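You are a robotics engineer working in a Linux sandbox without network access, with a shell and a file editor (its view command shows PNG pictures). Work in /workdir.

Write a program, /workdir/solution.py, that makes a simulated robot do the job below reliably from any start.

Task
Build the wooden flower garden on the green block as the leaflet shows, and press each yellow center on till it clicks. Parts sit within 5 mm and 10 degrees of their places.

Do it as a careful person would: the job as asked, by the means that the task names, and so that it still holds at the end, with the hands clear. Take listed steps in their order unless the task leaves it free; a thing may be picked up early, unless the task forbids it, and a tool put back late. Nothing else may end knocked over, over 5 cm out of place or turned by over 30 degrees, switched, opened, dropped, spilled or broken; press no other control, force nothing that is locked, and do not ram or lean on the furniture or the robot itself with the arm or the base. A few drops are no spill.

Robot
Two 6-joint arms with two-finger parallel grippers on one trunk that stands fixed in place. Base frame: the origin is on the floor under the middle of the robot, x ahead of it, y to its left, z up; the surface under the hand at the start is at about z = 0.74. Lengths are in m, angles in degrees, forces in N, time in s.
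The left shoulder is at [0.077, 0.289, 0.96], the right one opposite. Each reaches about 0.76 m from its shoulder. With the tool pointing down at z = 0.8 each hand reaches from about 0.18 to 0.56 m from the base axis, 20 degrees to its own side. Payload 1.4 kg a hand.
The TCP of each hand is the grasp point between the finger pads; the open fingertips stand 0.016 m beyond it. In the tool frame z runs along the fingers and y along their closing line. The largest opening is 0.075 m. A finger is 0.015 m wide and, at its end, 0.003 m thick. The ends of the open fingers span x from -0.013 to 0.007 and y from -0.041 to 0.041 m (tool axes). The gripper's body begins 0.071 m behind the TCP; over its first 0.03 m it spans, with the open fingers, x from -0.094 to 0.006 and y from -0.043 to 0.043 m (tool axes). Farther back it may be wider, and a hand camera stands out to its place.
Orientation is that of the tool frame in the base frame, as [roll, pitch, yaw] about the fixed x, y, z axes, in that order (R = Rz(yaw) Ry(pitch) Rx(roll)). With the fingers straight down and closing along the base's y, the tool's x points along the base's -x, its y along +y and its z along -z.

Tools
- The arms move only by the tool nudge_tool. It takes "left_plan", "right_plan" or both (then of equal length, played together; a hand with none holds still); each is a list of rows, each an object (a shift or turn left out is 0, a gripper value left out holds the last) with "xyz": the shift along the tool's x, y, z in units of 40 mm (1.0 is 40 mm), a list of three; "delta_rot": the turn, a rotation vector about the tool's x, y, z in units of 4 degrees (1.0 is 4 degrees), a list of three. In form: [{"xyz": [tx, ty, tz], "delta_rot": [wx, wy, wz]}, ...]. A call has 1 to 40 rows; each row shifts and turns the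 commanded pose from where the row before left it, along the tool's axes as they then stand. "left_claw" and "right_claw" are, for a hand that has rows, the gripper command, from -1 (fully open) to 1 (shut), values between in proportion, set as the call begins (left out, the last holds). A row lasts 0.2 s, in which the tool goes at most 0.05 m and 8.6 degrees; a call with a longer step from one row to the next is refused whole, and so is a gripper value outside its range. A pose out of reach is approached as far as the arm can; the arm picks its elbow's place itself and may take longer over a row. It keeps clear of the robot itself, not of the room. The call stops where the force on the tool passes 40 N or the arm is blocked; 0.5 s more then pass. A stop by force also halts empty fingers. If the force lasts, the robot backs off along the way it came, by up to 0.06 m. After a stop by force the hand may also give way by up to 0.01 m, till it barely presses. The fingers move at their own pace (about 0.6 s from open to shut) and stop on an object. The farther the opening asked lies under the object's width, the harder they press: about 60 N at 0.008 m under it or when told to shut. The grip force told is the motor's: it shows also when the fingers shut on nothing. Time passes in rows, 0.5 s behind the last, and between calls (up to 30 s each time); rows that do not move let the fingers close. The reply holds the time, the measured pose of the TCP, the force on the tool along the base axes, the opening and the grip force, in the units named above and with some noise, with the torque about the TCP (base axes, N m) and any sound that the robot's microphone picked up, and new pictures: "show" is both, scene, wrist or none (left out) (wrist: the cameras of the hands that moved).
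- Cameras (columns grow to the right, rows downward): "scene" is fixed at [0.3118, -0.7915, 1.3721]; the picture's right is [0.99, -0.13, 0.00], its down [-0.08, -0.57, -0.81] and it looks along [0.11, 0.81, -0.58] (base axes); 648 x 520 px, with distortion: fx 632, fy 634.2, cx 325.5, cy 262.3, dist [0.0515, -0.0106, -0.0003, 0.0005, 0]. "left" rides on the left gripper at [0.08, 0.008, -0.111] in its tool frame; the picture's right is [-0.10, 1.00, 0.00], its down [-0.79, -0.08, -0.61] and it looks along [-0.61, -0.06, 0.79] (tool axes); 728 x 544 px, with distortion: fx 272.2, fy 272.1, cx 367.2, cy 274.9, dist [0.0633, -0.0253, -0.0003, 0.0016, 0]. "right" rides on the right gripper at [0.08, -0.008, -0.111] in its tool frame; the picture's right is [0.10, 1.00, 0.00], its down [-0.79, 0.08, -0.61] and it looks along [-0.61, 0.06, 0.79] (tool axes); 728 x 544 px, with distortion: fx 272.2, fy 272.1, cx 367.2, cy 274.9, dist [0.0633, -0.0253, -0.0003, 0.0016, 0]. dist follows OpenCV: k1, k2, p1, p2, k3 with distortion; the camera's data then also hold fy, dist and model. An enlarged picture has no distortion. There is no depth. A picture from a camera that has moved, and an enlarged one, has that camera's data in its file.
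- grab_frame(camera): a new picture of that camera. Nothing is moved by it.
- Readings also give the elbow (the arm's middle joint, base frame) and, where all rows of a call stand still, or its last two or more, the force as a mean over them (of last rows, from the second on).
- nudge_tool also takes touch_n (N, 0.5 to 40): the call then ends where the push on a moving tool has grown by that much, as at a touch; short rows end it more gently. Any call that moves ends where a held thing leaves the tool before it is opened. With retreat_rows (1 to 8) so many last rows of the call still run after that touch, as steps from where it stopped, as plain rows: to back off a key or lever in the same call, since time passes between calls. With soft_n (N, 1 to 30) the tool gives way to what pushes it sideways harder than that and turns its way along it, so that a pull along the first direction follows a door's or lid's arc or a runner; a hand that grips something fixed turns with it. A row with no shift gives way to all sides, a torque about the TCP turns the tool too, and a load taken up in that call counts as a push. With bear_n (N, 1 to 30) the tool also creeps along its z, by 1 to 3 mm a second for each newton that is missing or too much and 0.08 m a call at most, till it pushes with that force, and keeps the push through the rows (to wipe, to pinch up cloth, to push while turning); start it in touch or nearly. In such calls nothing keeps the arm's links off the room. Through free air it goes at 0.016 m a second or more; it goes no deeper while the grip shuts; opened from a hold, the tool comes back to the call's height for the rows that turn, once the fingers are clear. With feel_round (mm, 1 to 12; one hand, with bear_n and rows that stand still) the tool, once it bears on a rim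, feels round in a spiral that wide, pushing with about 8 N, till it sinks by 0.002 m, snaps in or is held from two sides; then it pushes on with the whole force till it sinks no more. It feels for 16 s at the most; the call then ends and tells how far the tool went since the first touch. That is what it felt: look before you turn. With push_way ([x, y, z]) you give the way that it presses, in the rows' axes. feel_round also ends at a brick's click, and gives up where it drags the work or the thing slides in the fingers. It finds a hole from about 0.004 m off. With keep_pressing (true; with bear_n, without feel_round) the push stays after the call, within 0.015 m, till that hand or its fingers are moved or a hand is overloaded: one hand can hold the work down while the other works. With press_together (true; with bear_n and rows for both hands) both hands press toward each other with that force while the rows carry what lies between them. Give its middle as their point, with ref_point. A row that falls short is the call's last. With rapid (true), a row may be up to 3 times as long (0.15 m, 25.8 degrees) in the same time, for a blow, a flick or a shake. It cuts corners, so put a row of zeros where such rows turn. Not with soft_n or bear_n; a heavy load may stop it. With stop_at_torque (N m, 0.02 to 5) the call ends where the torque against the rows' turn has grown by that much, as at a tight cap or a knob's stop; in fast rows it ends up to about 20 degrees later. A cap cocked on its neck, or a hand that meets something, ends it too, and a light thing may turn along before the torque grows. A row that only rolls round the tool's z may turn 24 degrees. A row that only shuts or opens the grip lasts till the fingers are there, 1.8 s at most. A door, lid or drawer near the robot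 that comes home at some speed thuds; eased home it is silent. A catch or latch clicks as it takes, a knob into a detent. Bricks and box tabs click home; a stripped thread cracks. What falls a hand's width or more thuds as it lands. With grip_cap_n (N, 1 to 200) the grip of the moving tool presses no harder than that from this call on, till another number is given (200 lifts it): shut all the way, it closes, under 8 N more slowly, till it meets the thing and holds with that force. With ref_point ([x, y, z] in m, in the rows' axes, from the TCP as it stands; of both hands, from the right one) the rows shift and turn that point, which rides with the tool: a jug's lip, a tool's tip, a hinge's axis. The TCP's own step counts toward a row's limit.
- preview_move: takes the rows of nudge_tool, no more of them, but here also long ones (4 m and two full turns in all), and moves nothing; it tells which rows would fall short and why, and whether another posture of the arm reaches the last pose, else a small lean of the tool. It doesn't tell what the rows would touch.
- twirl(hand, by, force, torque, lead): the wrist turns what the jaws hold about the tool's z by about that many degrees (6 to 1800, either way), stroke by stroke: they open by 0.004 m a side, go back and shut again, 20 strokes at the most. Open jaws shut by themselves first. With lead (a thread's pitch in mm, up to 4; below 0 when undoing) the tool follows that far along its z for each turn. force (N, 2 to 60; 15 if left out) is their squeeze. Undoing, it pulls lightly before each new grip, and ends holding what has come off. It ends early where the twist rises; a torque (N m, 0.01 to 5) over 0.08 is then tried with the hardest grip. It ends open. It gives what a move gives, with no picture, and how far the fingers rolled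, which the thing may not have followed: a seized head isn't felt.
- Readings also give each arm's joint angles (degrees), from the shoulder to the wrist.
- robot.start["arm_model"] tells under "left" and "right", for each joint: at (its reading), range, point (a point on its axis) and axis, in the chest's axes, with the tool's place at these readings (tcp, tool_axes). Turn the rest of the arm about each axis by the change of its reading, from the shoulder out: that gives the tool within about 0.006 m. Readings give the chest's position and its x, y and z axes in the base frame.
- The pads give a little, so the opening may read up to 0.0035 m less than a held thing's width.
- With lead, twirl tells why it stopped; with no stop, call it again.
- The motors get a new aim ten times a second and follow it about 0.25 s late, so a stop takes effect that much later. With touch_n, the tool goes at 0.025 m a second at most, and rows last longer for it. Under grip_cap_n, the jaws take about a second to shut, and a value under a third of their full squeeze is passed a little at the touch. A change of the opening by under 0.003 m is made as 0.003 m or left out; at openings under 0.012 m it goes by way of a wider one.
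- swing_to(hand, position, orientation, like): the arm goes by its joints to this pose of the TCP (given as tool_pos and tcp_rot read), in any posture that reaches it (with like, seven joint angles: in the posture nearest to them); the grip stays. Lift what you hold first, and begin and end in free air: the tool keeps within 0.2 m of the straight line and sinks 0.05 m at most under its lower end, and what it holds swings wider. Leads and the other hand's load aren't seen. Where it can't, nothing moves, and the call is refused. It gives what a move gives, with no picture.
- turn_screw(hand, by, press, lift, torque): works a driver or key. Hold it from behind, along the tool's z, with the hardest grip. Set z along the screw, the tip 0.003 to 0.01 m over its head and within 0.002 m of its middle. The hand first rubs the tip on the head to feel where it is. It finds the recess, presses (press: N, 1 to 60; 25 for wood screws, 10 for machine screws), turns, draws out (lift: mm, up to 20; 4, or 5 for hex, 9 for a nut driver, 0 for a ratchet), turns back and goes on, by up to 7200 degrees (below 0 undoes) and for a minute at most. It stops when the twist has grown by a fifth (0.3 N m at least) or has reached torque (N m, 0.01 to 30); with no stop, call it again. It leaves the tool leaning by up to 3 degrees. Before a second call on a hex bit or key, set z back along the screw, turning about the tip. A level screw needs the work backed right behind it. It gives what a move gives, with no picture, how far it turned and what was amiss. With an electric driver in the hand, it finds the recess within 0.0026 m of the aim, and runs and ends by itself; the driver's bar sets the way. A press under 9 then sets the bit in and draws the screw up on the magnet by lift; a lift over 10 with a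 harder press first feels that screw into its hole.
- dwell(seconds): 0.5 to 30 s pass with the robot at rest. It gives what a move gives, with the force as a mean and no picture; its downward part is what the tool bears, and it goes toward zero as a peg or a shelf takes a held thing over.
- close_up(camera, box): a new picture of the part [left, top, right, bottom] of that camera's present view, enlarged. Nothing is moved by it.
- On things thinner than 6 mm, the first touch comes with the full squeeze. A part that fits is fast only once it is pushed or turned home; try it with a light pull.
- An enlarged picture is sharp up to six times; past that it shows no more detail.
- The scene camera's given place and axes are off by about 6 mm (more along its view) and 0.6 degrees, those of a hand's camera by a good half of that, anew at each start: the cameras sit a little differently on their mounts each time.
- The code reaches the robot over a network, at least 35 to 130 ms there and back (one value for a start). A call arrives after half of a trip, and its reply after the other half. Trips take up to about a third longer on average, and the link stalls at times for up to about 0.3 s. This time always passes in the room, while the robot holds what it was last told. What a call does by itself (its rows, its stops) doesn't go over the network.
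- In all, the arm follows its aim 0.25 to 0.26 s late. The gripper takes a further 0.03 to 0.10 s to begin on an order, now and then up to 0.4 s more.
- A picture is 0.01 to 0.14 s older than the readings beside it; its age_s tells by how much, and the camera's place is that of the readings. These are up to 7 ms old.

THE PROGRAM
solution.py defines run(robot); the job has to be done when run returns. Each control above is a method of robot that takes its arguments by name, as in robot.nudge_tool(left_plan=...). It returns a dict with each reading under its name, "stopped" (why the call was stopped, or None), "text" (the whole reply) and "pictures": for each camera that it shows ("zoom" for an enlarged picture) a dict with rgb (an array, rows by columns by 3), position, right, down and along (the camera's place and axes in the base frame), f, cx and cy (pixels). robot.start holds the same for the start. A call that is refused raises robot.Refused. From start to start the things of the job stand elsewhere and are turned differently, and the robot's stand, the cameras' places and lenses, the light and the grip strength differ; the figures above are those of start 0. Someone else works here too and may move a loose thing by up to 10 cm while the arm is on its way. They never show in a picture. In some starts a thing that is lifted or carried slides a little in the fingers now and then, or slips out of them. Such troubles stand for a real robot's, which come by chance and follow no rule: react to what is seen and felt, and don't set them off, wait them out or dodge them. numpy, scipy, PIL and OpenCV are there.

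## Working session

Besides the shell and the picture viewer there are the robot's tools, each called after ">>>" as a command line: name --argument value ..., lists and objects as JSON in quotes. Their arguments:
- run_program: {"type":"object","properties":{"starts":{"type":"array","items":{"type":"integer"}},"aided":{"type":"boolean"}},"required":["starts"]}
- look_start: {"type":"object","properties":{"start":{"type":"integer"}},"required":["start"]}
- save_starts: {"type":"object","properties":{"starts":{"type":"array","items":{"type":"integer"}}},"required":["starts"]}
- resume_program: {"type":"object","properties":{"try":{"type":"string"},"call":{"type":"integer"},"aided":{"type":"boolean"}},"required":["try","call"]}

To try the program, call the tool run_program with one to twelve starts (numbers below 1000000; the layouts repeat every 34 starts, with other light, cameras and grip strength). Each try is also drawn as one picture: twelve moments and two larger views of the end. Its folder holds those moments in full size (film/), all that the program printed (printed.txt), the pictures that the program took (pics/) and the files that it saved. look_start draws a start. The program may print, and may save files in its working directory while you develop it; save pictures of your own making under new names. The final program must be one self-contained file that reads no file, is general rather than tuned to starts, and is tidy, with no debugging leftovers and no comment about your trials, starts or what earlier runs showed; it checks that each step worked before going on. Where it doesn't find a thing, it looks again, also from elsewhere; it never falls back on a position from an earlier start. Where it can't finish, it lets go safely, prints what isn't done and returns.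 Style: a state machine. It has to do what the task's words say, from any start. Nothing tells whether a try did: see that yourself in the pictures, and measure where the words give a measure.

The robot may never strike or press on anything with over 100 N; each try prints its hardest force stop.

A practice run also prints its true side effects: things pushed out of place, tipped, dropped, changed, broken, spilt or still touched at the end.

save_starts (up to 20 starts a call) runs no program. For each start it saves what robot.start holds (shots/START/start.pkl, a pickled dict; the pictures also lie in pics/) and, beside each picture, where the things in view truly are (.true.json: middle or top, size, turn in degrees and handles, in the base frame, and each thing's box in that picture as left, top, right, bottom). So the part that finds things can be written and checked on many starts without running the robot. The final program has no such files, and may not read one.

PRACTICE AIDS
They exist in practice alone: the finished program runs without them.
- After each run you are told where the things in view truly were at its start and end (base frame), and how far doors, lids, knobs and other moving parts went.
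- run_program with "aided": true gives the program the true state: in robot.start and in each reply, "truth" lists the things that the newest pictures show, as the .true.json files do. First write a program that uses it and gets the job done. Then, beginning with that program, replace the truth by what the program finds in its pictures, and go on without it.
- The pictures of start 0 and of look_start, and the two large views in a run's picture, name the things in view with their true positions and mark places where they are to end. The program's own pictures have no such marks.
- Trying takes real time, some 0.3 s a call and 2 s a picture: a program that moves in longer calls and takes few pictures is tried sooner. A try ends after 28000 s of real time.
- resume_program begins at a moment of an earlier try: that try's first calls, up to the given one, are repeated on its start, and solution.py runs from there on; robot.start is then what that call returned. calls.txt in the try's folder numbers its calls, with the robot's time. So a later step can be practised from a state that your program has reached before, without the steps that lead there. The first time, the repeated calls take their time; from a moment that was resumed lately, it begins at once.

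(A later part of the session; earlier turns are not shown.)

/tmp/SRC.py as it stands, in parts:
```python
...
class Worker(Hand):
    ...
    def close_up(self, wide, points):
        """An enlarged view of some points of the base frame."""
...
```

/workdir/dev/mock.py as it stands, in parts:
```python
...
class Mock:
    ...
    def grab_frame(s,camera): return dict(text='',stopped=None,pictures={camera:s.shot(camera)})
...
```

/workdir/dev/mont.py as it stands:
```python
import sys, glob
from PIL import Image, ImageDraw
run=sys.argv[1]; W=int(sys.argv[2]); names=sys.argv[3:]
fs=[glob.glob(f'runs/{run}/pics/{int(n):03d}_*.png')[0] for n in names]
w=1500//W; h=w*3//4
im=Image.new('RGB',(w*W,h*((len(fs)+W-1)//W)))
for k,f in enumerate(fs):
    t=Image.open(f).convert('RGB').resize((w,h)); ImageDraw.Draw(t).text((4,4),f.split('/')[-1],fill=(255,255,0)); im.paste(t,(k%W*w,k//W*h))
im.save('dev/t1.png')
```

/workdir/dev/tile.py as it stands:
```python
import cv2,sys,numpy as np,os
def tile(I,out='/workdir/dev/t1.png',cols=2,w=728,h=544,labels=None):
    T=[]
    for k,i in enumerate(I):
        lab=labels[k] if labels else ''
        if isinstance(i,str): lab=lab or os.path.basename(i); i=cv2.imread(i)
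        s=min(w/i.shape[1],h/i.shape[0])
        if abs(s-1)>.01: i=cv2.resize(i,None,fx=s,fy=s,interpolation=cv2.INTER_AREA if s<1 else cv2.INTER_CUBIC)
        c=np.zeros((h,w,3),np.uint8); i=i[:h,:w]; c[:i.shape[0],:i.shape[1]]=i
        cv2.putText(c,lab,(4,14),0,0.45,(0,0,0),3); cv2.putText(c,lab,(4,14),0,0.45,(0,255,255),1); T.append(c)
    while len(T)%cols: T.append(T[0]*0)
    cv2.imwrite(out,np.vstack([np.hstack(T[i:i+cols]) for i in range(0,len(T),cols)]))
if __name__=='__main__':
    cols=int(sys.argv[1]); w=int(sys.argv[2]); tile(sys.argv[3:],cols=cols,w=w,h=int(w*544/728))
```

View /workdir/dev/t1.png

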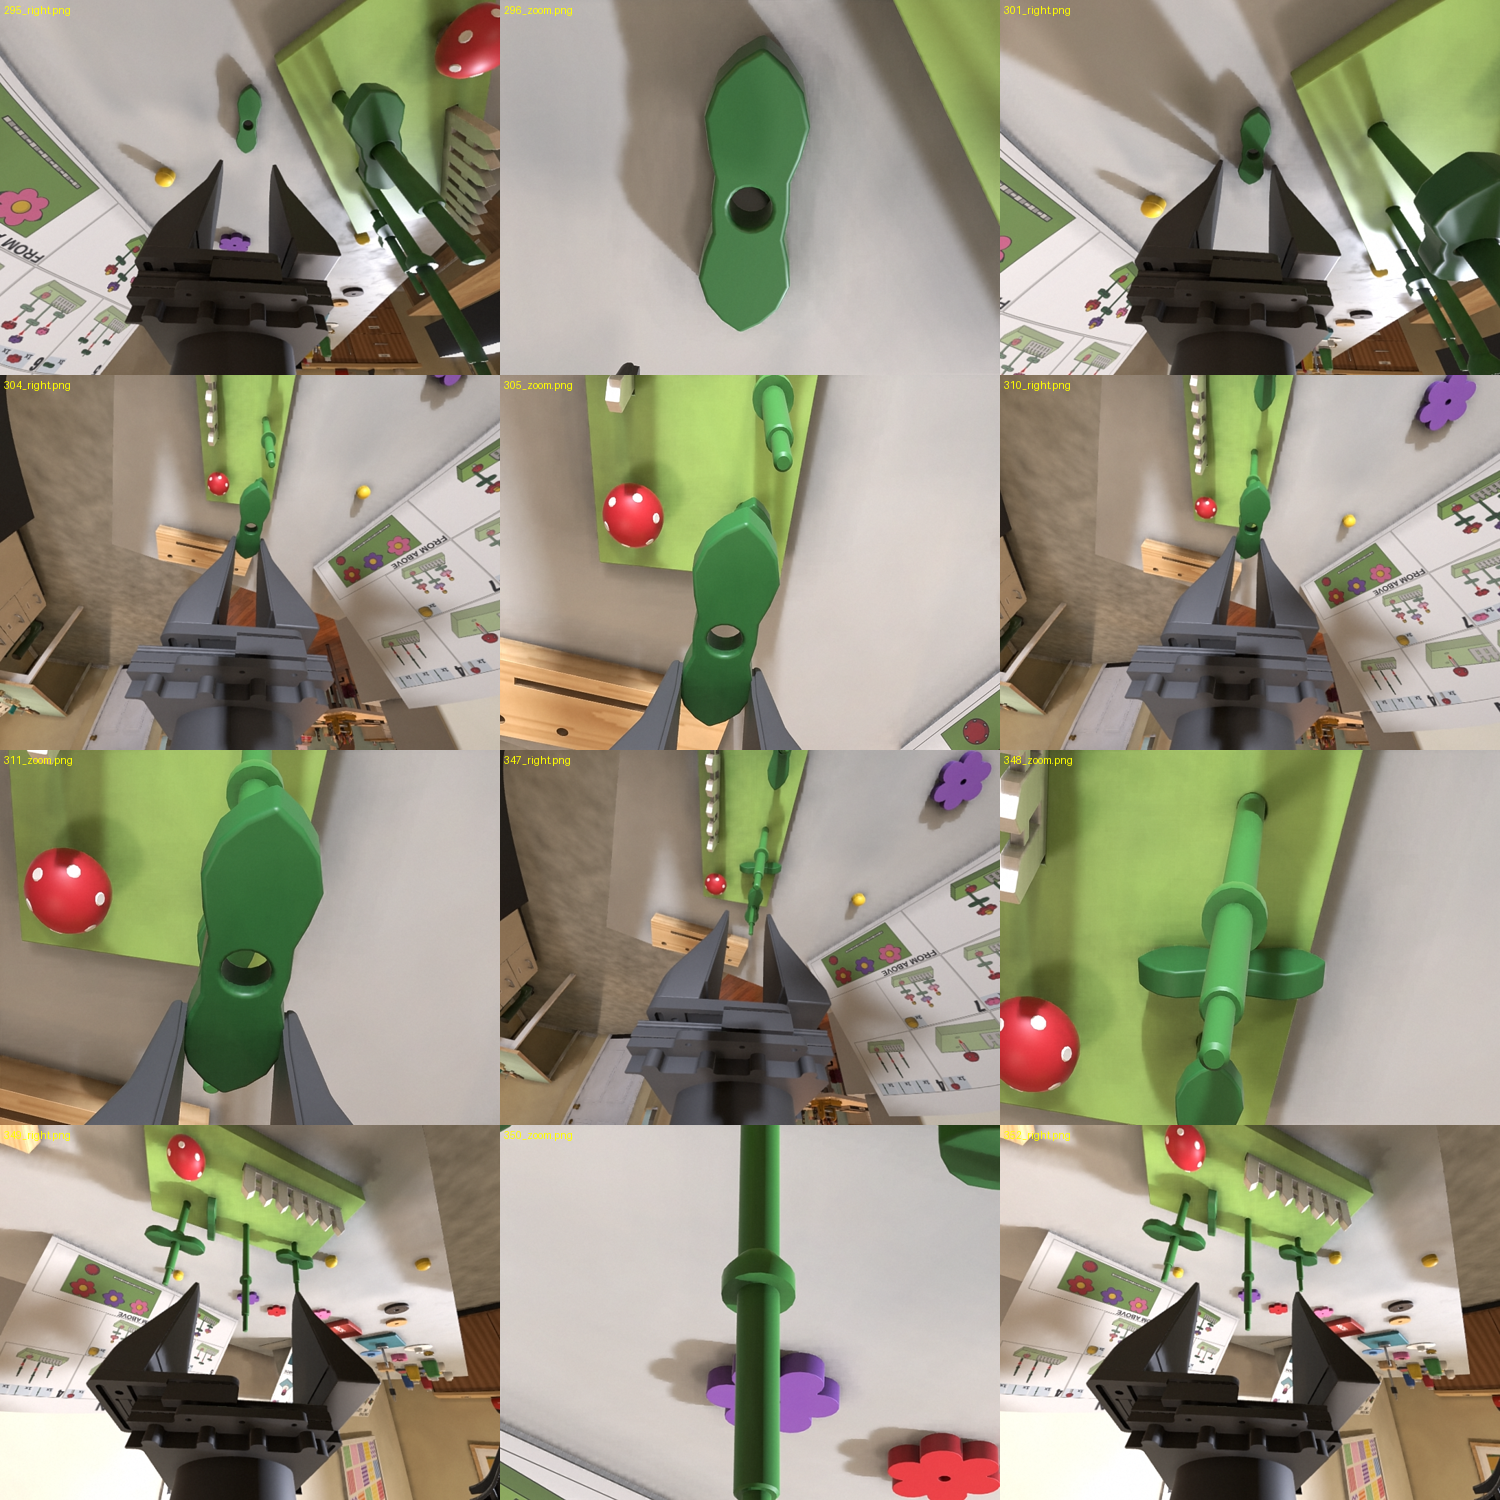

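```bash
cd /workdir; cat > solution.py <<'EOF'
import numpy as np
def run(robot):
    r=robot.grab_frame(camera='right')
    s=robot.grab_frame(camera='scene')
    robot.close_up(camera='right', box=[270,130,470,280])
    robot.close_up(camera='scene', box=[330,130,530,290])
    print({k:v for k,v in robot.start.items() if k.startswith('right')})
    for t in s['truth']+r['truth']:
        if 'leaf' in str(t) or 'stem' in str(t): print(t)
EOF
```

```text
(no output)
```

>>> resume_program --try "041_start230" --call 302 --aided true

```text
start 230: the program ran to its end; ended at 531 s after 4 calls; force stops 0; side effects: garden leaf2 is still touched; picture: runs/043_start230/film.png
truly, at the start (base frame, m): lawn block middle [0.404, -0.153, 0.753], turned -67.0 degrees; short stem middle [0.469, -0.425, 0.797], turned -167.0 degrees; leaf pair middle [0.469, 0.066, 0.744], turned -138.0 degrees; pink blossom middle [0.503, 0.207, 0.744], turned 164.0 degrees; long stem middle [0.517, -0.413, 0.83], turned -167.0 degrees; leaf pair middle [0.363, 0.133, 0.744], turned 42.0 degrees; purple blossom middle [0.589, 0.012, 0.744], turned 6.0 degrees; middling stem middle [0.42, -0.436, 0.812], turned -167.0 degrees; leaf pair middle [0.605, -0.227, 0.744], turned 65.0 degrees; red blossom middle [0.58, 0.112, 0.744], turned 116.0 degrees; picket fence middle [0.434, -0.387, 0.776], turned -167.0 degrees; wooden toadstool middle [0.671, -0.386, 0.766], turned 66.0 degrees; flower center middle [0.28, 0.132, 0.748], turned 32.0 degrees; flower center middle [0.387, 0.021, 0.748], turned 49.0 degrees; flower center middle [0.63, -0.148, 0.748], turned -20.0 degrees; worn pad middle [0.35, 0.295, 0.744], turned 180.0 degrees
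truly, at the end (base frame, m): lawn block middle [0.404, -0.153, 0.753], turned -67.0 degrees; short stem middle [0.401, -0.073, 0.799], turned -109.0 degrees; leaf pair middle [0.401, -0.074, 0.795], turned -67.0 degrees; pink blossom middle [0.503, 0.207, 0.744], turned 164.0 degrees; long stem middle [0.433, -0.137, 0.832], turned -123.0 degrees; leaf pair middle [0.46, -0.211, 0.825], turned -67.0 degrees; purple blossom middle [0.589, 0.012, 0.744], turned 6.0 degrees; middling stem middle [0.459, -0.211, 0.814], turned -128.0 degrees; leaf pair middle [0.424, -0.15, 0.862], turned -82.0 degrees; red blossom middle [0.58, 0.112, 0.744], turned 116.0 degrees; picket fence middle [0.358, -0.134, 0.778], turned -67.0 degrees; wooden toadstool middle [0.406, -0.235, 0.774], turned 158.0 degrees; flower center middle [0.28, 0.132, 0.748], turned 32.0 degrees; flower center middle [0.387, 0.021, 0.748], turned 49.0 degrees; flower center middle [0.63, -0.148, 0.748], turned -20.0 degrees; stem block middle [0.439, -0.409, 0.752], turned -167.0 degrees
{'right_tool_pos': [0.4268, -0.163, 0.8617], 'right_tcp_rot': [-175.2, 8.7, 117.4], 'right_ft_force': [-1.9, -0.6, 0.3], 'right_moment': [0.01, -0.01, -0.01], 'right_opening': 0.0183, 'right_finger_force': 56.1, 'right_joint angles': [18.1, 34.7, 0.0, 85.4, 63.3, 99.3, 81.3], 'right_elbow': [0.2218, -0.2471, 1.177], "right joints allow a turn about the tool's z of": [30.0, -210.0]}
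{'name': 'short stem', 'centre': [0.401, -0.073, 0.799], 'size': [0.014, 0.014, 0.103], 'yaw': -109.0, 'tilt': 0, 'foot_top_z': [0.748, 0.851]}
{'name': 'leaf pair', 'centre': [0.401, -0.074, 0.795], 'size': [0.06, 0.02, 0.009], 'yaw': -67.0, 'tilt': 0, 'foot_top_z': [0.791, 0.8]}
{'name': 'long stem', 'centre': [0.433, -0.137, 0.832], 'size': [0.014, 0.014, 0.168], 'yaw': -123.0, 'tilt': 5, 'foot_top_z': [0.748, 0.916]}
{'name': 'leaf pair', 'centre': [0.46, -0.211, 0.825], 'size': [0.06, 0.02, 0.009], 'yaw': -67.0, 'tilt': 0, 'foot_top_z': [0.821, 0.83]}
{'name': 'middling stem', 'centre': [0.459, -0.211, 0.814], 'size': [0.014, 0.014, 0.133], 'yaw': -128.0, 'tilt': 0, 'foot_top_z': [0.748, 0.881]}
{'name': 'leaf pair', 'centre': [0.424, -0.15, 0.862], 'size': [0.06, 0.02, 0.009], 'yaw': -82.0, 'tilt': 47, 'foot_top_z': [0.836, 0.888]}
{'name': 'stem block', 'centre': [0.439, -0.409, 0.752], 'size': [0.2, 0.08, 0.024], 'yaw': -167.0, 'tilt': 0, 'foot_top_z': [0.74, 0.764]}
{'name': 'short stem', 'centre': [0.401, -0.073, 0.799], 'size': [0.014, 0.014, 0.103], 'yaw': -109.0, 'tilt': 0, 'foot_top_z': [0.748, 0.851]}
{'name': 'leaf pair', 'centre': [0.401, -0.074, 0.795], 'size': [0.06, 0.02, 0.009], 'yaw': -67.0, 'tilt': 0, 'foot_top_z': [0.791, 0.8]}
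{'name': 'long stem', 'centre': [0.433, -0.137, 0.832], 'size': [0.014, 0.014, 0.168], 'yaw': -123.0, 'tilt': 5, 'foot_top_z': [0.748, 0.916]}
{'name': 'leaf pair', 'centre': [0.46, -0.211, 0.825], 'size': [0.06, 0.02, 0.009], 'yaw': -67.0, 'tilt': 0, 'foot_top_z': [0.821, 0.83]}
{'name': 'middling stem', 'centre': [0.459, -0.211, 0.814], 'size': [0.014, 0.014, 0.133], 'yaw': -128.0, 'tilt': 0, 'foot_top_z': [0.748, 0.881]}
{'name': 'leaf pair', 'centre': [0.424, -0.15, 0.862], 'size': [0.06, 0.02, 0.009], 'yaw': -82.0, 'tilt': 47, 'foot_top_z': [0.836, 0.888]}
{'name': 'stem block', 'centre': [0.439, -0.409, 0.752], 'size': [0.2, 0.08, 0.024], 'yaw': -167.0, 'tilt': 0, 'foot_top_z': [0.74, 0.764]}
```

```bash
cd /workdir; ls runs/043_start230/pics; rm -f dev/t1.png; python3 dev/mont.py 043_start230 2 $(ls runs/043_start230/pics | grep png | tail -4 | cut -c1-3); md5sum solution.py dev/final_a.py
```

```text
347_right.json
347_right.png
348_scene.json
348_scene.png
349_zoom.json
349_zoom.png
350_zoom.json
350_zoom.png
8b9b3f0f5ff32945c29e83a32d6447d2  solution.py
b5d90f512c7cfa9f436f7e58505f7573  dev/final_a.py
```

View /workdir/dev/t1.png

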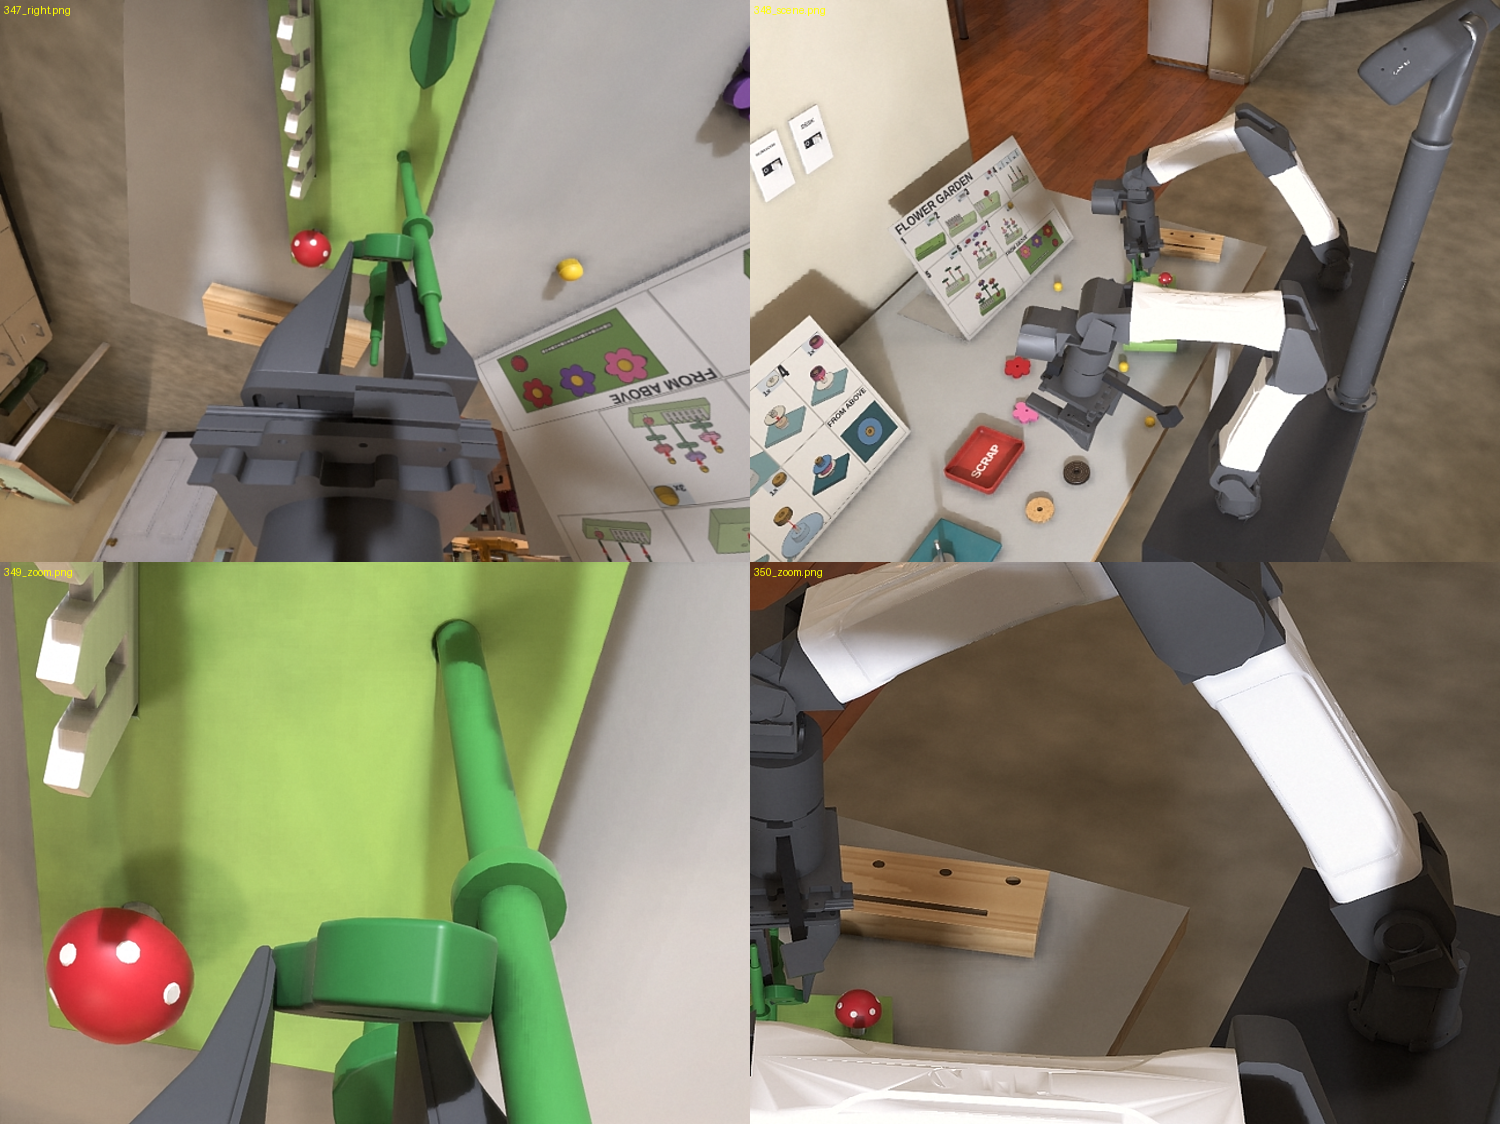

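```bash
cd /workdir; cp dev/final_a.py solution.py; cat src/e_arm.py src/d_belief.py; sed -n 95,249p src/c_vision.py
```

```text
# --------------------------------------------------------------------------
# An arm: moving it in spite of soft joints, and knowing where it truly is
# --------------------------------------------------------------------------

FULL_OPENING = 0.075
FRICTION_LAG = np.array([[-0.2, -0.85, -0.45, -0.45, -0.33, -0.35], [0.13, 0.6, 0.6, 0.25, 0.27, 0.28]]) * DEG
STIFFNESS = np.array([80, 80, 80, 10, 10, 10.0])  # of the joints, in N m per radian
BACKLASH = np.array([0.115, 0.04, 0.01, 0.02, 0.05, 0.045]) * DEG
SAG = np.array([0, 0.045, 0, 0.45, 0.7, 0]) * DEG
WANDER = np.array([0.07, 0.05, 0.05, 0.1, 0.1, 0.12]) * DEG
ARM_DOUBT = np.diag(np.r_[np.array([1.5, 1.5, 1.5, 2.2, 2.2, 2.2, 0, 0.04, 0.04, 0.25, 0.4, 0]) * DEG, WANDER,
                          np.full(3, 4 * MM), np.full(3, 0.6 * DEG)] ** 2)


def weight_torques(q, side):
    """Roughly what the arm's own weight puts on each joint, in N m."""
    joints, T = arm_chain(q, side)
    masses = np.vstack([joints, apply(T, [-0.04, 0, -0.1])]) @ rot_z(side * q[0])
    levers = [[12.3, 6.2, 7.0, 6.9][k:] @ (masses[k + 1:] - masses[k]) for k in range(4)]
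    return np.array([0, *(lever[0] for lever in levers[:3]), -side * levers[3][1] * np.cos(q[1:4].sum()), 0])


def push_torques(q, side, point, force):
    """The joint torques that make a point of the tool frame push with a force."""
    places = np.array([apply(forward(q + step, side), point) for step in np.vstack([np.zeros(6), np.eye(6) * 1e-5])])
    return (places[1:] - places[0]) @ force / 1e-5


class Arm(Frame):
    """The tool's frame.

    The filter estimates what the readings miss: per joint an offset, a sag under
    weight and an error that wanders with the posture, and the shoulder's true pose.
    """

    def __init__(self, robot, belief, name):
        super().__init__(belief, 24)
        self.robot, self.name, self.side = robot, name, 1 if name == 'right' else -1
        self.errors = np.r_[np.zeros(6), SAG, np.zeros(12)]
        self.doubt(ARM_DOUBT)
        self.lag, self.loose, self.burden, self.q = FRICTION_LAG.copy(), np.zeros(6), np.zeros(6), None
        self.clicks = 0
        self.read(robot.start)
        self.aim, self.adrift = self.told, False

    def true_pose(self, q, errors=None):
        offset, sag, wander, mount = (self.errors if errors is None else errors).reshape(4, 6)
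        T = forward(q + self.loose + offset + wander + sag * (weight_torques(q, self.side) + self.burden), self.side)
        return shifted(twist_pose(mount) @ shifted(T, -shoulder(self.side)), shoulder(self.side))

    def posture(self, T, rounds=3):
        """The readings at which the tool is truly at T, or None out of reach."""
        told = T
        for _ in range(rounds):
            q = inverse(told, self.side)
            if q is None:
                return None
            told = told @ inv(self.true_pose(q)) @ T
        return inverse(told, self.side)

    def world(self):
        return self.true_pose(self.q)

    def levers(self):
        levers, back = np.zeros((6, len(self.belief.cov))), inv(self.world())
        levers[:, self.slot] = np.transpose([pose_twist(back @ self.true_pose(self.q, self.errors + step)) / 1e-5
                                             for step in np.eye(24) * 1e-5])
        return levers

    def correct(self, step):
        self.errors = self.errors + step

    def arrive(self, q):
        """Account for a change of the joint readings."""
        if self.q is not None:
            self.loose = np.clip(self.loose - (q - self.q), -BACKLASH, BACKLASH)
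            travel = np.abs(q - self.q)
            kept = np.exp(-travel.max() / (25 * DEG)) * (1 - 0.25 * np.minimum(travel / (0.3 * DEG), 1))
            own = np.arange(12, 18) + self.slot.start
            self.errors[12:18] *= kept
            self.belief.cov[own, :] *= kept[:, None]
            self.belief.cov[:, own] *= kept
            self.belief.cov[own, own] += (1 - kept ** 2) * WANDER ** 2
        self.q = q

    def read(self, reply):
        name = self.name
        turn = Rotation.from_euler('xyz', reply[name + '_tcp_rot'], degrees=True).as_matrix()
        self.told = pose(reply[name + '_tool_pos'], turn)
        q = inverse(self.told, self.side)
        self.arrive(np.delete(reply[name + '_joint angles'], 2) * DEG if q is None else q)
        self.opening, self.squeeze = reply[name + '_opening'], reply[name + '_finger_force']
        self.force, self.reply = np.array(reply[name + '_ft_force']), reply
        self.clicks += any(line.startswith('heard') and ('snap' in line or 'click' in line)
                           for line in reply['text'].splitlines())

    def send(self, aims, still=0, **options):
        """Take the commanded pose through the aims, one row each.  False if that was cut short."""
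        aims = list(aims) + [aims[-1] if len(aims) else self.aim] * still
        for first in range(0, len(aims), 40):
            rows = []
            for aim in aims[first:first + 40]:
                step = pose_twist(inv(self.aim) @ aim)
                rows.append({'xyz': (step[:3] / 0.04).tolist(), 'delta_rot': (step[3:] / (4 * DEG)).tolist()})
                self.aim = aim
            self.read(self.robot.nudge_tool(**{self.name + '_plan': rows}, **options))
            if self.reply['stopped'] or 'out of reach' in self.reply['text']:
                self.aim, self.adrift = self.told, True
                return False
        return True

    def resync(self):
        """A stop leaves the commanded pose unknown; this sets it anew.  Free air only."""
        told, reply, name = self.told, self.reply, self.name
        self.read(self.robot.swing_to(hand=name, position=reply[name + '_tool_pos'],
                                      orientation=reply[name + '_tcp_rot'], like=reply[name + '_joint angles']))
        self.aim = told

    def follow(self, path, stride, free, **options):
        """Go through joint postures.  Each command leads by its joint's lag, which is learnt in free air."""
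        here, command = self.q, inverse(self.aim, self.side)
        command, aims = here if command is None else command, [self.aim]
        for goal in path:
            self.arrive(here)
            travel, forth = np.abs(goal - here), (goal > here).astype(int)
            lead = np.where(travel > 0.04 * DEG, self.lag[forth, range(6)], command - here)
            for target, length in ((here + lead, 0.04), (goal + lead, stride)):
                ends = [forward(command + (target - command) * share, self.side) for share in np.linspace(0, 1, 5)]
                steps = np.array([pose_twist(inv(a) @ b) for a, b in zip(ends, ends[1:])])
                rows = 4 * max(norm(steps[:, :3], axis=1).max(), norm(steps[:, 3:], axis=1).max() / 3.3) / length
                shares = np.linspace(0, 1, int(rows) + 2)[1:] if rows > 0.002 else []
                aims += [forward(command + (target - command) * share, self.side) for share in shares]
                command = target
            start, here = here, goal
        done = self.send(aims[1:], **{'still': 1, **options})
        if done and free:
            slid = (travel > 0.3 * DEG) & ((self.q - start) * (goal - start) > 0)
            self.lag[forth, range(6)] += 0.4 * slid * np.clip(goal - self.q, -0.8 * DEG, 0.8 * DEG)
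            self.lag = np.clip(self.lag, FRICTION_LAG - 2 * DEG, FRICTION_LAG + 2 * DEG)
        return done

# --------------------------------------------------------------------------
# What the program believes: one Kalman filter over arms, cameras and things
# --------------------------------------------------------------------------

class Belief:
    def __init__(self):
        self.frames, self.cov = [], np.zeros((0, 0))

    def admit(self, frame, size):
        self.frames.append(frame)
        self.cov = np.pad(self.cov, (0, size))
        return slice(len(self.cov) - size, len(self.cov))

    def relation(self, camera, body):
        """The body's pose in the camera's frame, its covariance, and the gain of a sight of it."""
        T = inv(camera.world()) @ body.world()
        levers = body.levers() - carry(T) @ camera.levers()
        cov = levers @ self.cov @ levers.T + spread(0.1, 0.08)
        return T, cov, self.cov @ levers.T @ inv(cov)

    def learn(self, camera, body, fit, for_good=True):
        """Take in a fit; if not for good, it moves the estimates but makes them no surer."""
        T, cov, gain = self.relation(camera, body)
        step = gain @ pose_twist(inv(T) @ fit.T)
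        for frame in self.frames:
            frame.correct(step[frame.slot])
        if for_good:
            self.cov -= gain @ (cov - fit.cov) @ gain.T
            self.cov = (self.cov + self.cov.T) / 2


class Frame:
    """An uncertain pose within a parent frame, or within the base frame."""

    def __init__(self, belief, size=6):
        self.belief, self.slot = belief, belief.admit(self, size)
        self.parent, self.local = None, np.eye(4)

    def put(self, parent, local, cov):
        """Forget what was known and start again from this pose."""
        self.parent, self.local = parent, local
        self.belief.cov[self.slot, :] = self.belief.cov[:, self.slot] = 0
        self.doubt(cov)

    def doubt(self, cov):
        self.belief.cov[self.slot, self.slot] += cov

    def world(self):
        return self.parent.world() @ self.local if self.parent else self.local

    def levers(self):
        """How this frame's twist depends on all that the filter estimates."""
        levers = carry(self.local) @ self.parent.levers() if self.parent else np.zeros((6, len(self.belief.cov)))
        levers[:, self.slot] += np.eye(6)
        return levers

    def correct(self, step):
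        self.local = self.local @ twist_pose(step)
                outside *= ramp(brightening, 0.5, 0.2)
            step_down = inside - outside * np.where(crease, 0.2, 0.5 if colour == 'white' else 1)[:, None]
            change = np.maximum(change, step_down * (0.6 if lenient else 1))
        slope = norm(gaussian_filter1d(cuts, 1.6, axis=1, order=1), axis=2)
        peak = (slope >= np.roll(slope, 1, 1)) & (slope > np.roll(slope, -1, 1))
        valid = peak & (change > 0.3) & (slope > 1.0) & (np.abs(ticks) <= reach[:, None]) & self.shows(grid, 2)
        score = valid * change * slope * np.exp(-(ticks / reach[:, None]) ** 2)
        rows, best = np.arange(len(pixels)), np.clip(score.argmax(1), 1, len(ticks) - 2)
        before, at, after = (slope[rows, best + k] for k in (-1, 0, 1))
        offset = ticks[best] + step * 0.5 * (before - after) / (before - 2 * at + after - 1e-6)
        strongest = (slope * (np.abs(ticks - ticks[best, None]) < depth * step * 0.7)).max(1)
        return np.where((score[rows, best] > 0) & (at > 0.6 * strongest), offset, np.nan)


def cone(points):
    """Outline of a convex lump from the origin: corner numbers and outward plane normals."""
    rays = unit(points)
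    axis = unit(rays.mean(0))
    across = unit(np.cross(axis, [0.3, 0.9, 0.1]))
    flat = np.c_[rays @ across, rays @ np.cross(axis, across)] / np.maximum(rays @ axis, 0.02)[:, None]
    order = cv2.convexHull(np.float32(flat * 1000), returnPoints=False).ravel()
    normals = unit(np.cross(rays[order], rays[np.roll(order, -1)]))
    return order, normals * -np.sign((normals @ axis).sum())


def covered(points, hulls, margin):
    """Which points (camera frame) lie in line with one of the cones, or within an angle of it."""
    rays, hidden = unit(points), np.zeros(len(points), bool)
    for normals in hulls:
        hidden |= (rays @ normals.T).max(1) < margin
    return hidden


class Outline:
    """Points on the outline of a shape at pose T in a picture's camera frame, where no screen hides it."""

    def __init__(self, picture, shape, T, screens=()):
        corners = apply(T, shape.points)
        rays = unit(corners)
        groups = [(shape.lumps, shape.colours, False)]
        if T[:3, 2] @ unit(corners.mean(0)) < -0.2:
            groups += [(shape.tops, shape.colours, True), (shape.rims, ['hole'] * len(shape.rims), False)]
        loops, bodies = [], []
        for pieces, colours, crease in groups:
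            hulls = [cone(corners[piece]) for piece in pieces]
            bodies = bodies or [normals for _, normals in hulls]
            for k, (order, normals) in enumerate(hulls):
                others = [other for j, (_, other) in enumerate(hulls) if j != k]
                loops.append((pieces[k][order], normals, colours[k], others, crease))
        found = []
        for first, normals, colour, others, crease in loops:
            ends = corners[first], corners[np.roll(first, -1)]
            run = np.r_[0, np.cumsum(norm(rays[first] - rays[np.roll(first, -1)], axis=1))]
            count = int(np.clip(run[-1] * picture.f / (12 if len(shape.ridges) else 4), 14, 500))
            at = (np.arange(count) + 0.5) * run[-1] / count
            edge = np.searchsorted(run, at) - 1
            way = (ends[1] - ends[0])[edge]
            points = ends[0][edge] + way * ((at - run[edge]) / np.diff(run)[edge])[:, None]
            beside = unit(points) + normals[edge] * 2 / picture.f
            keep = ~covered(beside, others, 0) & (points[:, 2] > 0.015)
            if crease:
                keep &= covered(points, bodies, -1.0 / picture.f)
            found.append((points[keep], way[keep], normals[edge][keep], np.full(keep.sum(), colour, object),
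                          np.full(keep.sum(), crease)))
        if len(shape.ridges):
            points = apply(T, shape.ridges[~shape.hides(inv(T)[:3, 3], shape.ridges, -0.2 * MM)])
            way = np.tile(T[:3, 1], (len(points), 1))
            found.append((points, way, unit(np.cross(points, way)), np.full(len(points), 'ridge', object),
                          np.ones(len(points), bool)))
        points, way, normals, colours, creases = (np.concatenate(column) for column in zip(*found))
        pixels = picture.project(points)
        keep = picture.shows(pixels)
        for screen, place in screens:
            back = inv(place)
            keep[keep] = ~screen.hides(back[:3, 3], apply(back, points[keep]), 0.7 * MM + 0.3 / picture.f,
                                       None if shape.colours[-1] == 'dark' else shape.colours[-1])
        points, way, normals = points[keep], way[keep], normals[keep]
        self.pixels, self.colours, self.creases = pixels[keep], colours[keep], creases[keep]
        self.faint = self.creases | (self.colours != shape.colours[-1])
        across = unit(picture.project(points + 1e-4 * unit(way)) - self.pixels)[:, ::-1] * [1, -1]
        outward = picture.project(points + 1e-4 * normals) - self.pixels
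        self.normals = across * np.sign((outward * across).sum(1))[:, None]
        self.picture, self.points, self.T = picture, apply(inv(T), points), T

    def slopes(self):
        """How fast each point moves along its normal with each part of the shape's twist."""
        moved = [self.picture.project(apply(self.T @ twist_pose(step), self.points)) for step in np.eye(6) * 1e-5]
        return ((np.array(moved) - self.pixels) * self.normals).sum(2).T / 1e-5

    def measure(self, reach):
        offsets = np.full(len(self.points), np.nan)
        for colour in set(self.colours):
            own = self.colours == colour
            offsets[own] = self.picture.edges(self.pixels[own], self.normals[own], reach[own], colour,
                                              self.creases[own])
        return offsets


class Fit:
    """The pose T of a shape in the camera's frame that best explains a picture.

    It weighs in a guess and its covariance, and searches no wider than the covariance
    `scope`.  Afterwards `support` is the share of the outline found where it should be.
    """

    def __init__(self, picture, shape, guess, cov, screens=(), start=None, scope=None):
        self.T = guess if start is None else start
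        self.cov, self.support, self.count, self.expected = cov, 0.0, 0, 0
        self.guess, self.trust, self.grain = guess, inv(cov), 0.2 + picture.f / 4000
        self.bevelled, self.scale = len(shape.ridges) > 0, picture.f / norm(apply(self.T, shape.middle))
        for loose in (2.2, 1.3, 0.7, 0.35, 0.15, 0.05, 0.0, 0.0):
            self.outline = Outline(picture, shape, self.T, screens)
            self.expected = len(self.outline.points)
            if self.expected < 6:
                self.support, self.count = 0.0, 0
                return
            slopes = self.outline.slopes()
            doubts = [np.einsum('ij,jk,ik->i', slopes, limit, slopes) for limit in (cov, scope) if limit is not None]
            doubt = np.minimum(np.sqrt(np.min(doubts, 0)), 30) * loose
            self.offsets = self.outline.measure(doubt + 1.5 + 4 * self.grain)
            self.improve(slopes, doubt, 1 if loose else self.support ** 3)

    def improve(self, slopes, doubt, faith):
        """Robust least squares for the pose and for a slight swelling of the outline."""
        rim = np.isin(self.outline.colours, ('hole', 'ridge'))
        rows = np.c_[slopes, np.where(rim, 0, 0.5 * self.grain)]
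        soft = (self.outline.creases | (self.outline.colours == 'hole')) & (self.outline.colours != 'ridge')
        grains = np.hypot(np.where(rim | self.bevelled, 2.0, 1.0) * self.grain, soft * SOFT * self.scale)
        widths = np.maximum(grains * 1.5, doubt * 0.25)
        seen = np.isfinite(self.offsets)
        offsets = np.where(seen, self.offsets, 0)
        prior = np.eye(7)
        prior[:6, :6] = self.trust
        pull = prior @ np.r_[pose_twist(inv(self.T) @ self.guess), 0]
        step = np.zeros(7)
        for slack in (4, 2, 1.3, 1, 1):
            miss = (offsets - rows @ step) / (widths * slack)
            weight = faith * seen / (2 + len(seen) / 60) / np.maximum(grains, widths / 2) ** 2 / (1 + miss ** 2) ** 1.5
            knowledge = rows.T @ (rows * weight[:, None]) + prior
            step = np.linalg.solve(knowledge, rows.T @ (weight * offsets) + pull)
        self.good = good = seen & (np.abs(offsets - rows @ step) < 3 * grains)
        self.T = self.T @ twist_pose(step)
        self.cov = inv(knowledge)[:6, :6]
        self.count, self.support = int(good.sum()), good.sum() / max((good | ~self.outline.faint).sum(), 1)

    @property
    def surprise(self):
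        """How far the fit lies from the guess, in squared standard deviations."""
        change = pose_twist(inv(self.guess) @ self.T)
        return change @ self.trust @ change

    def confirms(self, points, radius):
        """Whether the outline was found around some points of the shape, as far as they are in sight."""
        found = self.good[norm(self.outline.points[:, None] - points, axis=2).min(1) < radius]
        return found.sum() >= max(4, 0.55 * len(found))
```

```bash
cd /workdir; cat dev/ck.py dev/xlib.py; cat runs/041_start233/pics/161_right.json; echo; cat runs/041_start233/pics/168_zoom.json; echo; ls runs/042_start233/*.pkl | tr '\n' ' '; grep -n "APPROACH" runs/042_start233/trace.txt | head -8
```

```text
from devlib import *
import types,io
class Spy: 
    def __setstate__(s,d): pass
class U(pickle.Unpickler):
    def find_class(s,m,n):
        return globals()[n] if n in globals() and m.split('.')[0] not in('numpy','scipy','builtins','collections','copyreg','functools') else super().find_class(m,n)
def ck(run,n):
    g=U(open(f'/workdir/runs/{run}/ck{int(n):03d}.pkl','rb')).load()
    for t in g.things: t.kind=KINDS[t.name]; t.shape=t.kind.shape; t.last_seen=x if (x:=t.__dict__.get('last_seen')) is not None and x.shape==(4,4) else None
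    return g
def hs(h): return 'None' if h is None or h.hand is None else '%s %s lean %.0f cost %.1f%s'%(h.part.name,h.hand.name,h.grip.lean/DEG,h.cost,'' if h.spot is None else ' RELAY %s'%(h.spot[:2,3]*1000).round())
import sys,pickle,time,os
LOG=[]
class Spy:
    """dev wrapper: logs all calls (pictures as files)"""
    def __init__(s,robot): s.r=robot; s.start=robot.start; s.Refused=robot.Refused; s.tag=''; s.note('start',{},robot.start)
    def note(s,name,k,r):
        e={a:b for a,b in r.items() if a!='pictures'}
        e['pics']={c:dict(p) for c,p in r.get('pictures',{}).items()}
        for c,p in e['pics'].items():
            p['file']=f'i{len(LOG):03d}_{c}.png'; cv2.imwrite(p['file'],p.pop('rgb')[:,:,::-1],[16,1])
        e.update(call=name,kw=k,tag=s.tag,extra={}); LOG.append(e)
    def dump(s): pickle.dump(LOG,open('log.pkl','wb'))
    def __getattr__(s,name):
        def f(**k):
            r=getattr(s.r,name)(**k); s.note(name,k,r); return r
        return f
def truth(reply):
    T={}
    for t in reply.get('truth',[]): T.setdefault(t['name'],[]).append(t)
    return T
np.set_printoptions(precision=2,suppress=True,linewidth=170,sign=' ',floatmode='fixed')
def vec(T): x=pose_twist(T); return np.r_[x[:3]/MM,x[3:]/DEG]
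def sig(c): s=np.sqrt(np.abs(np.diag(c))); return np.r_[s[:3]/MM,s[3:]/DEG]
{"position": [0.3785, -0.353, 0.9389], "right": [0.1748, 0.9835, -0.0479], "down": [0.5861, -0.0648, 0.8077], "along": [0.7912, -0.1693, -0.5876], "f": 272.2, "cx": 367.2, "cy": 274.9, "fy": 272.1, "dist": [0.0633, -0.0253, -0.0003, 0.0016, 0], "model": "radial", "age_s": 0.023}
{"position": [0.3072, -0.0801, 0.9714], "right": [-0.3964, 0.9173, -0.0382], "down": [0.5061, 0.2531, 0.8245], "along": [0.766, 0.3075, -0.5646], "f": 1653.7, "cx": 362.8, "cy": 1076.3, "age_s": 0.039}
runs/042_start233/ck010.pkl runs/042_start233/ck040.pkl runs/042_start233/ck067.pkl runs/042_start233/ck137.pkl runs/042_start233/ck169.pkl runs/042_start233/ck199.pkl runs/042_start233/ck238.pkl runs/042_start233/ck355.pkl runs/042_start233/ck412.pkl runs/042_start233/ck422.pkl runs/042_start233/ck460.pkl runs/042_start233/ck509.pkl runs/042_start233/ck534.pkl runs/042_start233/ck570.pkl runs/042_start233/ck639.pkl runs/042_start233/ck650.pkl runs/042_start233/ck668.pkl runs/042_start233/ck670.pkl runs/042_start233/ck692.pkl runs/042_start233/ck708.pkl runs/042_start233/ck747.pkl runs/042_start233/ck749.pkl runs/042_start233/ck751.pkl runs/042_start233/ck753.pkl runs/042_start233/ck756.pkl runs/042_start233/ck759.pkl runs/042_start233/log.pkl 33:APPROACH @10 t40 fence right lean 15 x-3 cost 2.3
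82:APPROACH @40 t97 toadstool right lean 15 x-3 cost 1.1
129:APPROACH @67 t137 long stem right lean 29 x-5 cost 1.3
270:APPROACH @137 t240 middling stem right lean 15 x-3 cost 0.4
328:APPROACH @169 t290 short stem right lean 15 x-3 cost 0.3
378:APPROACH @199 t338 leaf right lean 29 x-0 cost 4.2
442:APPROACH @238 t402 leaf left lean 15 x-0 cost 2.3
611:APPROACH @355 t567 leaf left lean 35 x11 cost 4.1
```

```bash
cd /workdir; export OMP_NUM_THREADS=1; cat dev/devlib.py | head -40; sed -n 1,40p src/c_vision.py; sed -n 270,300p runs/042_start233/trace.txt | cut -c1-170
```

```text
import sys,pickle,json,glob,os,time; sys.path.insert(0,'/workdir/dev')
_src=''.join(open(f).read() for f in sorted(glob.glob('/workdir/src/*.py')))
open('/tmp/SRC.py','w').write(_src)
exec(compile(_src,'/tmp/SRC.py','exec'),globals())
from tile import tile
from scipy.optimize import least_squares
np.set_printoptions(precision=2,suppress=True,linewidth=170,sign=' ',floatmode='fixed')
def pic(run,e,c=None):
    p=dict(e['pics'][c] if c else next(iter(e['pics'].values()))); p['rgb']=cv2.imread(f'{run}/{p["file"]}')[:,:,::-1]; return Picture(p)
def vec(T): x=pose_twist(T); return np.r_[x[:3]/MM,x[3:]/DEG]
def sig(c): s=np.sqrt(np.diag(c)); return np.r_[s[:3]/MM,s[3:]/DEG]
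def rp(e,h='right'): return pose(e[h+'_tool_pos'],Rotation.from_euler('xyz',e[h+'_tcp_rot'],degrees=True).as_matrix())
def draw(P,items=(),fits=(),scale=1,crop=None):
    im=np.uint8(P.rgb[:,:,::-1]).copy()
    if scale!=1: im=cv2.resize(im,None,fx=scale,fy=scale,interpolation=cv2.INTER_CUBIC)
    S=lambda p:tuple(np.int32(np.round(((np.asarray(p)+.5)*scale-.5)*16)).tolist())
    for sh,T in items:
        for p in Outline(P,sh,T).pixels: cv2.circle(im,S(p),6,(255,255,0),-1,16,4)
    for f in fits:
        if f.expected<6: continue
        o=f.outline
        for p,n,d in zip(o.pixels,o.normals,f.offsets):
            if np.isfinite(d): cv2.line(im,S(p),S(p+n*d*5),(0,0,255) if abs(d)>3*f.grain else (255,255,0),1,16,4)
            else: cv2.circle(im,S(p),14,(255,0,255),-1,16,4)
    if crop is not None: l,t,r,b=[max(0,int(v*scale)) for v in crop]; im=im[t:b,l:r]
    return im

# --------------------------------------------------------------------------
# Pictures, and fitting outlines to them
# --------------------------------------------------------------------------

# Hue (degrees) from, to; saturation from, to; and how gradually the saturation counts.
COLOURS = {
    'purple': (-115, -45, 0.26, 1.1, 0.1),
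    'pink': (-46, -3, 0.22, 0.64, 0.1),
    'red': (-13, 12, 0.58, 1.1, 0.14),
    'wood': (19, 41, 0.39, 0.72, 0.3),
    'yellow': (33, 64, 0.46, 1.1, 0.15),
    'lawn': (55, 94, 0.30, 1.1, 0.1),
    'green': (91, 160, 0.22, 1.1, 0.1),
}


SOFT = 0.3 * MM  # how far from a rounded edge the light may put it


def ramp(x, at, width):
    return np.clip(0.5 + (x - at) / width, 0, 1)


def likeness(rgb, colour, lenient=False):
    """From 0 to 1, how well each pixel (floats of 0 to 255) has the named colour, if lenient also in tinted light."""
    hue, sat, value = cv2.split(cv2.cvtColor(np.float32(rgb) / 255, cv2.COLOR_RGB2HSV))
    if colour == 'white':
        return (1 - ramp(sat, 0.35, 0.25)) * ramp(value, 0.2, 0.08)
    if colour in ('dark', 'hole'):
        return 1 - ramp(value, value.min(axis=1, keepdims=True) * 0.5 + value.max(axis=1, keepdims=True) * 0.5, 0.05)
    first, last, pale, vivid, soft = COLOURS[colour]
    if lenient:
        first, last, pale, vivid = first - 13, last + 13, pale * 0.5, vivid + 0.15
    if colour == 'green':  # deep shade turns it olive
        first = first - 34 * (1 - ramp(value, 0.27, 0.16))
    off = np.abs(wrap(hue - (first + last) / 2, 360))
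    return ((1 - ramp(off, (last - first) / 2, 6)) * ramp(sat, pale, soft) * (1 - ramp(sat, vivid, 0.1))
            * ramp(value * sat, 0.022, 0.016))

APPROACH @137 t240 middling stem right lean 15 x-3 cost 0.4
    #138 fit lawn f272 sup 0.97 n78 d[-0.5 -0.8 0.1 -0.0 0.0 -0.1] s[0.22 0.22 0.29 0.09 0.12 0.10]
    #138 fit middling stem f272 sup 0.92 n59 d[0.1 -0.1 0.1 0.2 -0.4 0.1] s[0.63 0.24 0.67 0.29 0.89 3.39]
    #139 fit middling stem f848 sup 0.98 n192 d[0.6 0.2 0.5 -0.0 0.1 0.4] s[0.47 0.15 0.54 0.24 0.77 3.73]
GRIP @139 t246
    @140 t249 off [486.0 -360.9 900.2] F [-2.1 0.5 -0.1] op 25.7 sq 0  
    @141 t250 off [483.7 -357.9 890.8] F [-0.4 0.1 1.0] op 25.7 sq 0  
    @142 t253 off [485.3 -358.2 853.8] F [0.3 -0.1 1.0] op 25.7 sq 0  
    #143 fit middling stem f272 sup 0.92 n45 d[-0.4 -0.1 -0.1 0.1 -0.2 0.0] s[0.58 0.13 0.55 0.10 0.54 3.53]
    @144 t254 off [484.7 -358.1 851.9] F [-1.0 0.4 1.4] op 6.5 sq 51  
    @145 t256 off [-327.3 -82.1 -2.0] F [2.3 -0.5 0.0] op 6.5 sq 51  
    @146 t258 off [-327.4 -82.5 13.8] F [0.5 -0.3 -1.0] op 6.5 sq 50  
    @147 t259 off [-327.3 -83.2 39.0] F [0.4 0.4 -1.0] op 6.5 sq 51  
CARRY @147 t259
SIGHT @148 t265
    #148 fit lawn f272 sup 0.99 n158 d[-0.6 0.1 0.1 -0.0 0.1 -0.0] s[0.13 0.12 0.21 0.09 0.08 0.06]
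    #149 FAIL middling stem f1652 sup 0.57 n66 d[0.3 -0.0 0.0 -0.0 -0.2 -0.0] s[0.61 0.07 1.03 0.14 0.64 0.45]
    #149 FAIL middling stem f1652 sup 0.57 n66 d[0.3 -0.1 0.0 -0.1 -0.2 -0.0] s[1.24 0.09 2.11 0.19 1.36 0.92]
    #149 fit lawn f1652 sup 1.00 n108 d[-0.1 0.1 -0.1 0.0 0.0 -0.0] s[0.09 0.14 0.21 0.09 0.09 0.07]
CARRY @149 t265
SIGHT @150 t269
    #150 fit lawn f272 sup 1.00 n108 d[-0.0 0.0 0.0 -0.0 0.0 -0.0] s[0.20 0.13 0.31 0.09 0.10 0.08]
    #150 fit middling stem f272 sup 0.98 n48 d[0.9 -0.1 -0.7 -0.1 -0.4 -0.1] s[0.79 0.11 1.23 0.12 0.42 0.92]
    #150 fit middling stem f272 sup 0.98 n48 d[1.2 -0.1 -1.2 -0.1 -0.3 -0.3] s[1.07 0.13 1.73 0.13 0.55 1.81]
    #151 fit middling stem f1636 sup 1.00 n146 d[-0.1 0.0 0.0 0.0 0.0 -0.0] s[0.57 0.04 0.99 0.06 0.36 0.90]
    #151 fit middling stem f1636 sup 1.00 n147 d[-0.0 0.1 -0.1 0.0 -0.2 -0.1] s[0.92 0.06 1.56 0.08 1.00 1.19]
    #151 fit lawn f1636 sup 1.00 n150 d[0.2 0.0 0.1 0.1 -0.0 0.1] s[0.18 0.12 0.30 0.08 0.09 0.07]
    #150 fit middling stem f272 sup 0.98 n48 d[0.1 -0.0 -0.1 -0.0 0.0 -0.1] s[0.53 0.08 0.88 0.08 0.29 0.90]
LINE_UP @151 t269
    @152 t270 off [0.1 1.1 31.0] F [-2.5 -0.4 -0.2] op 6.5 sq 51  
    @153 t272 off [-0.7 1.5 21.1] F [0.0 -0.5 0.2] op 6.5 sq 51  
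```

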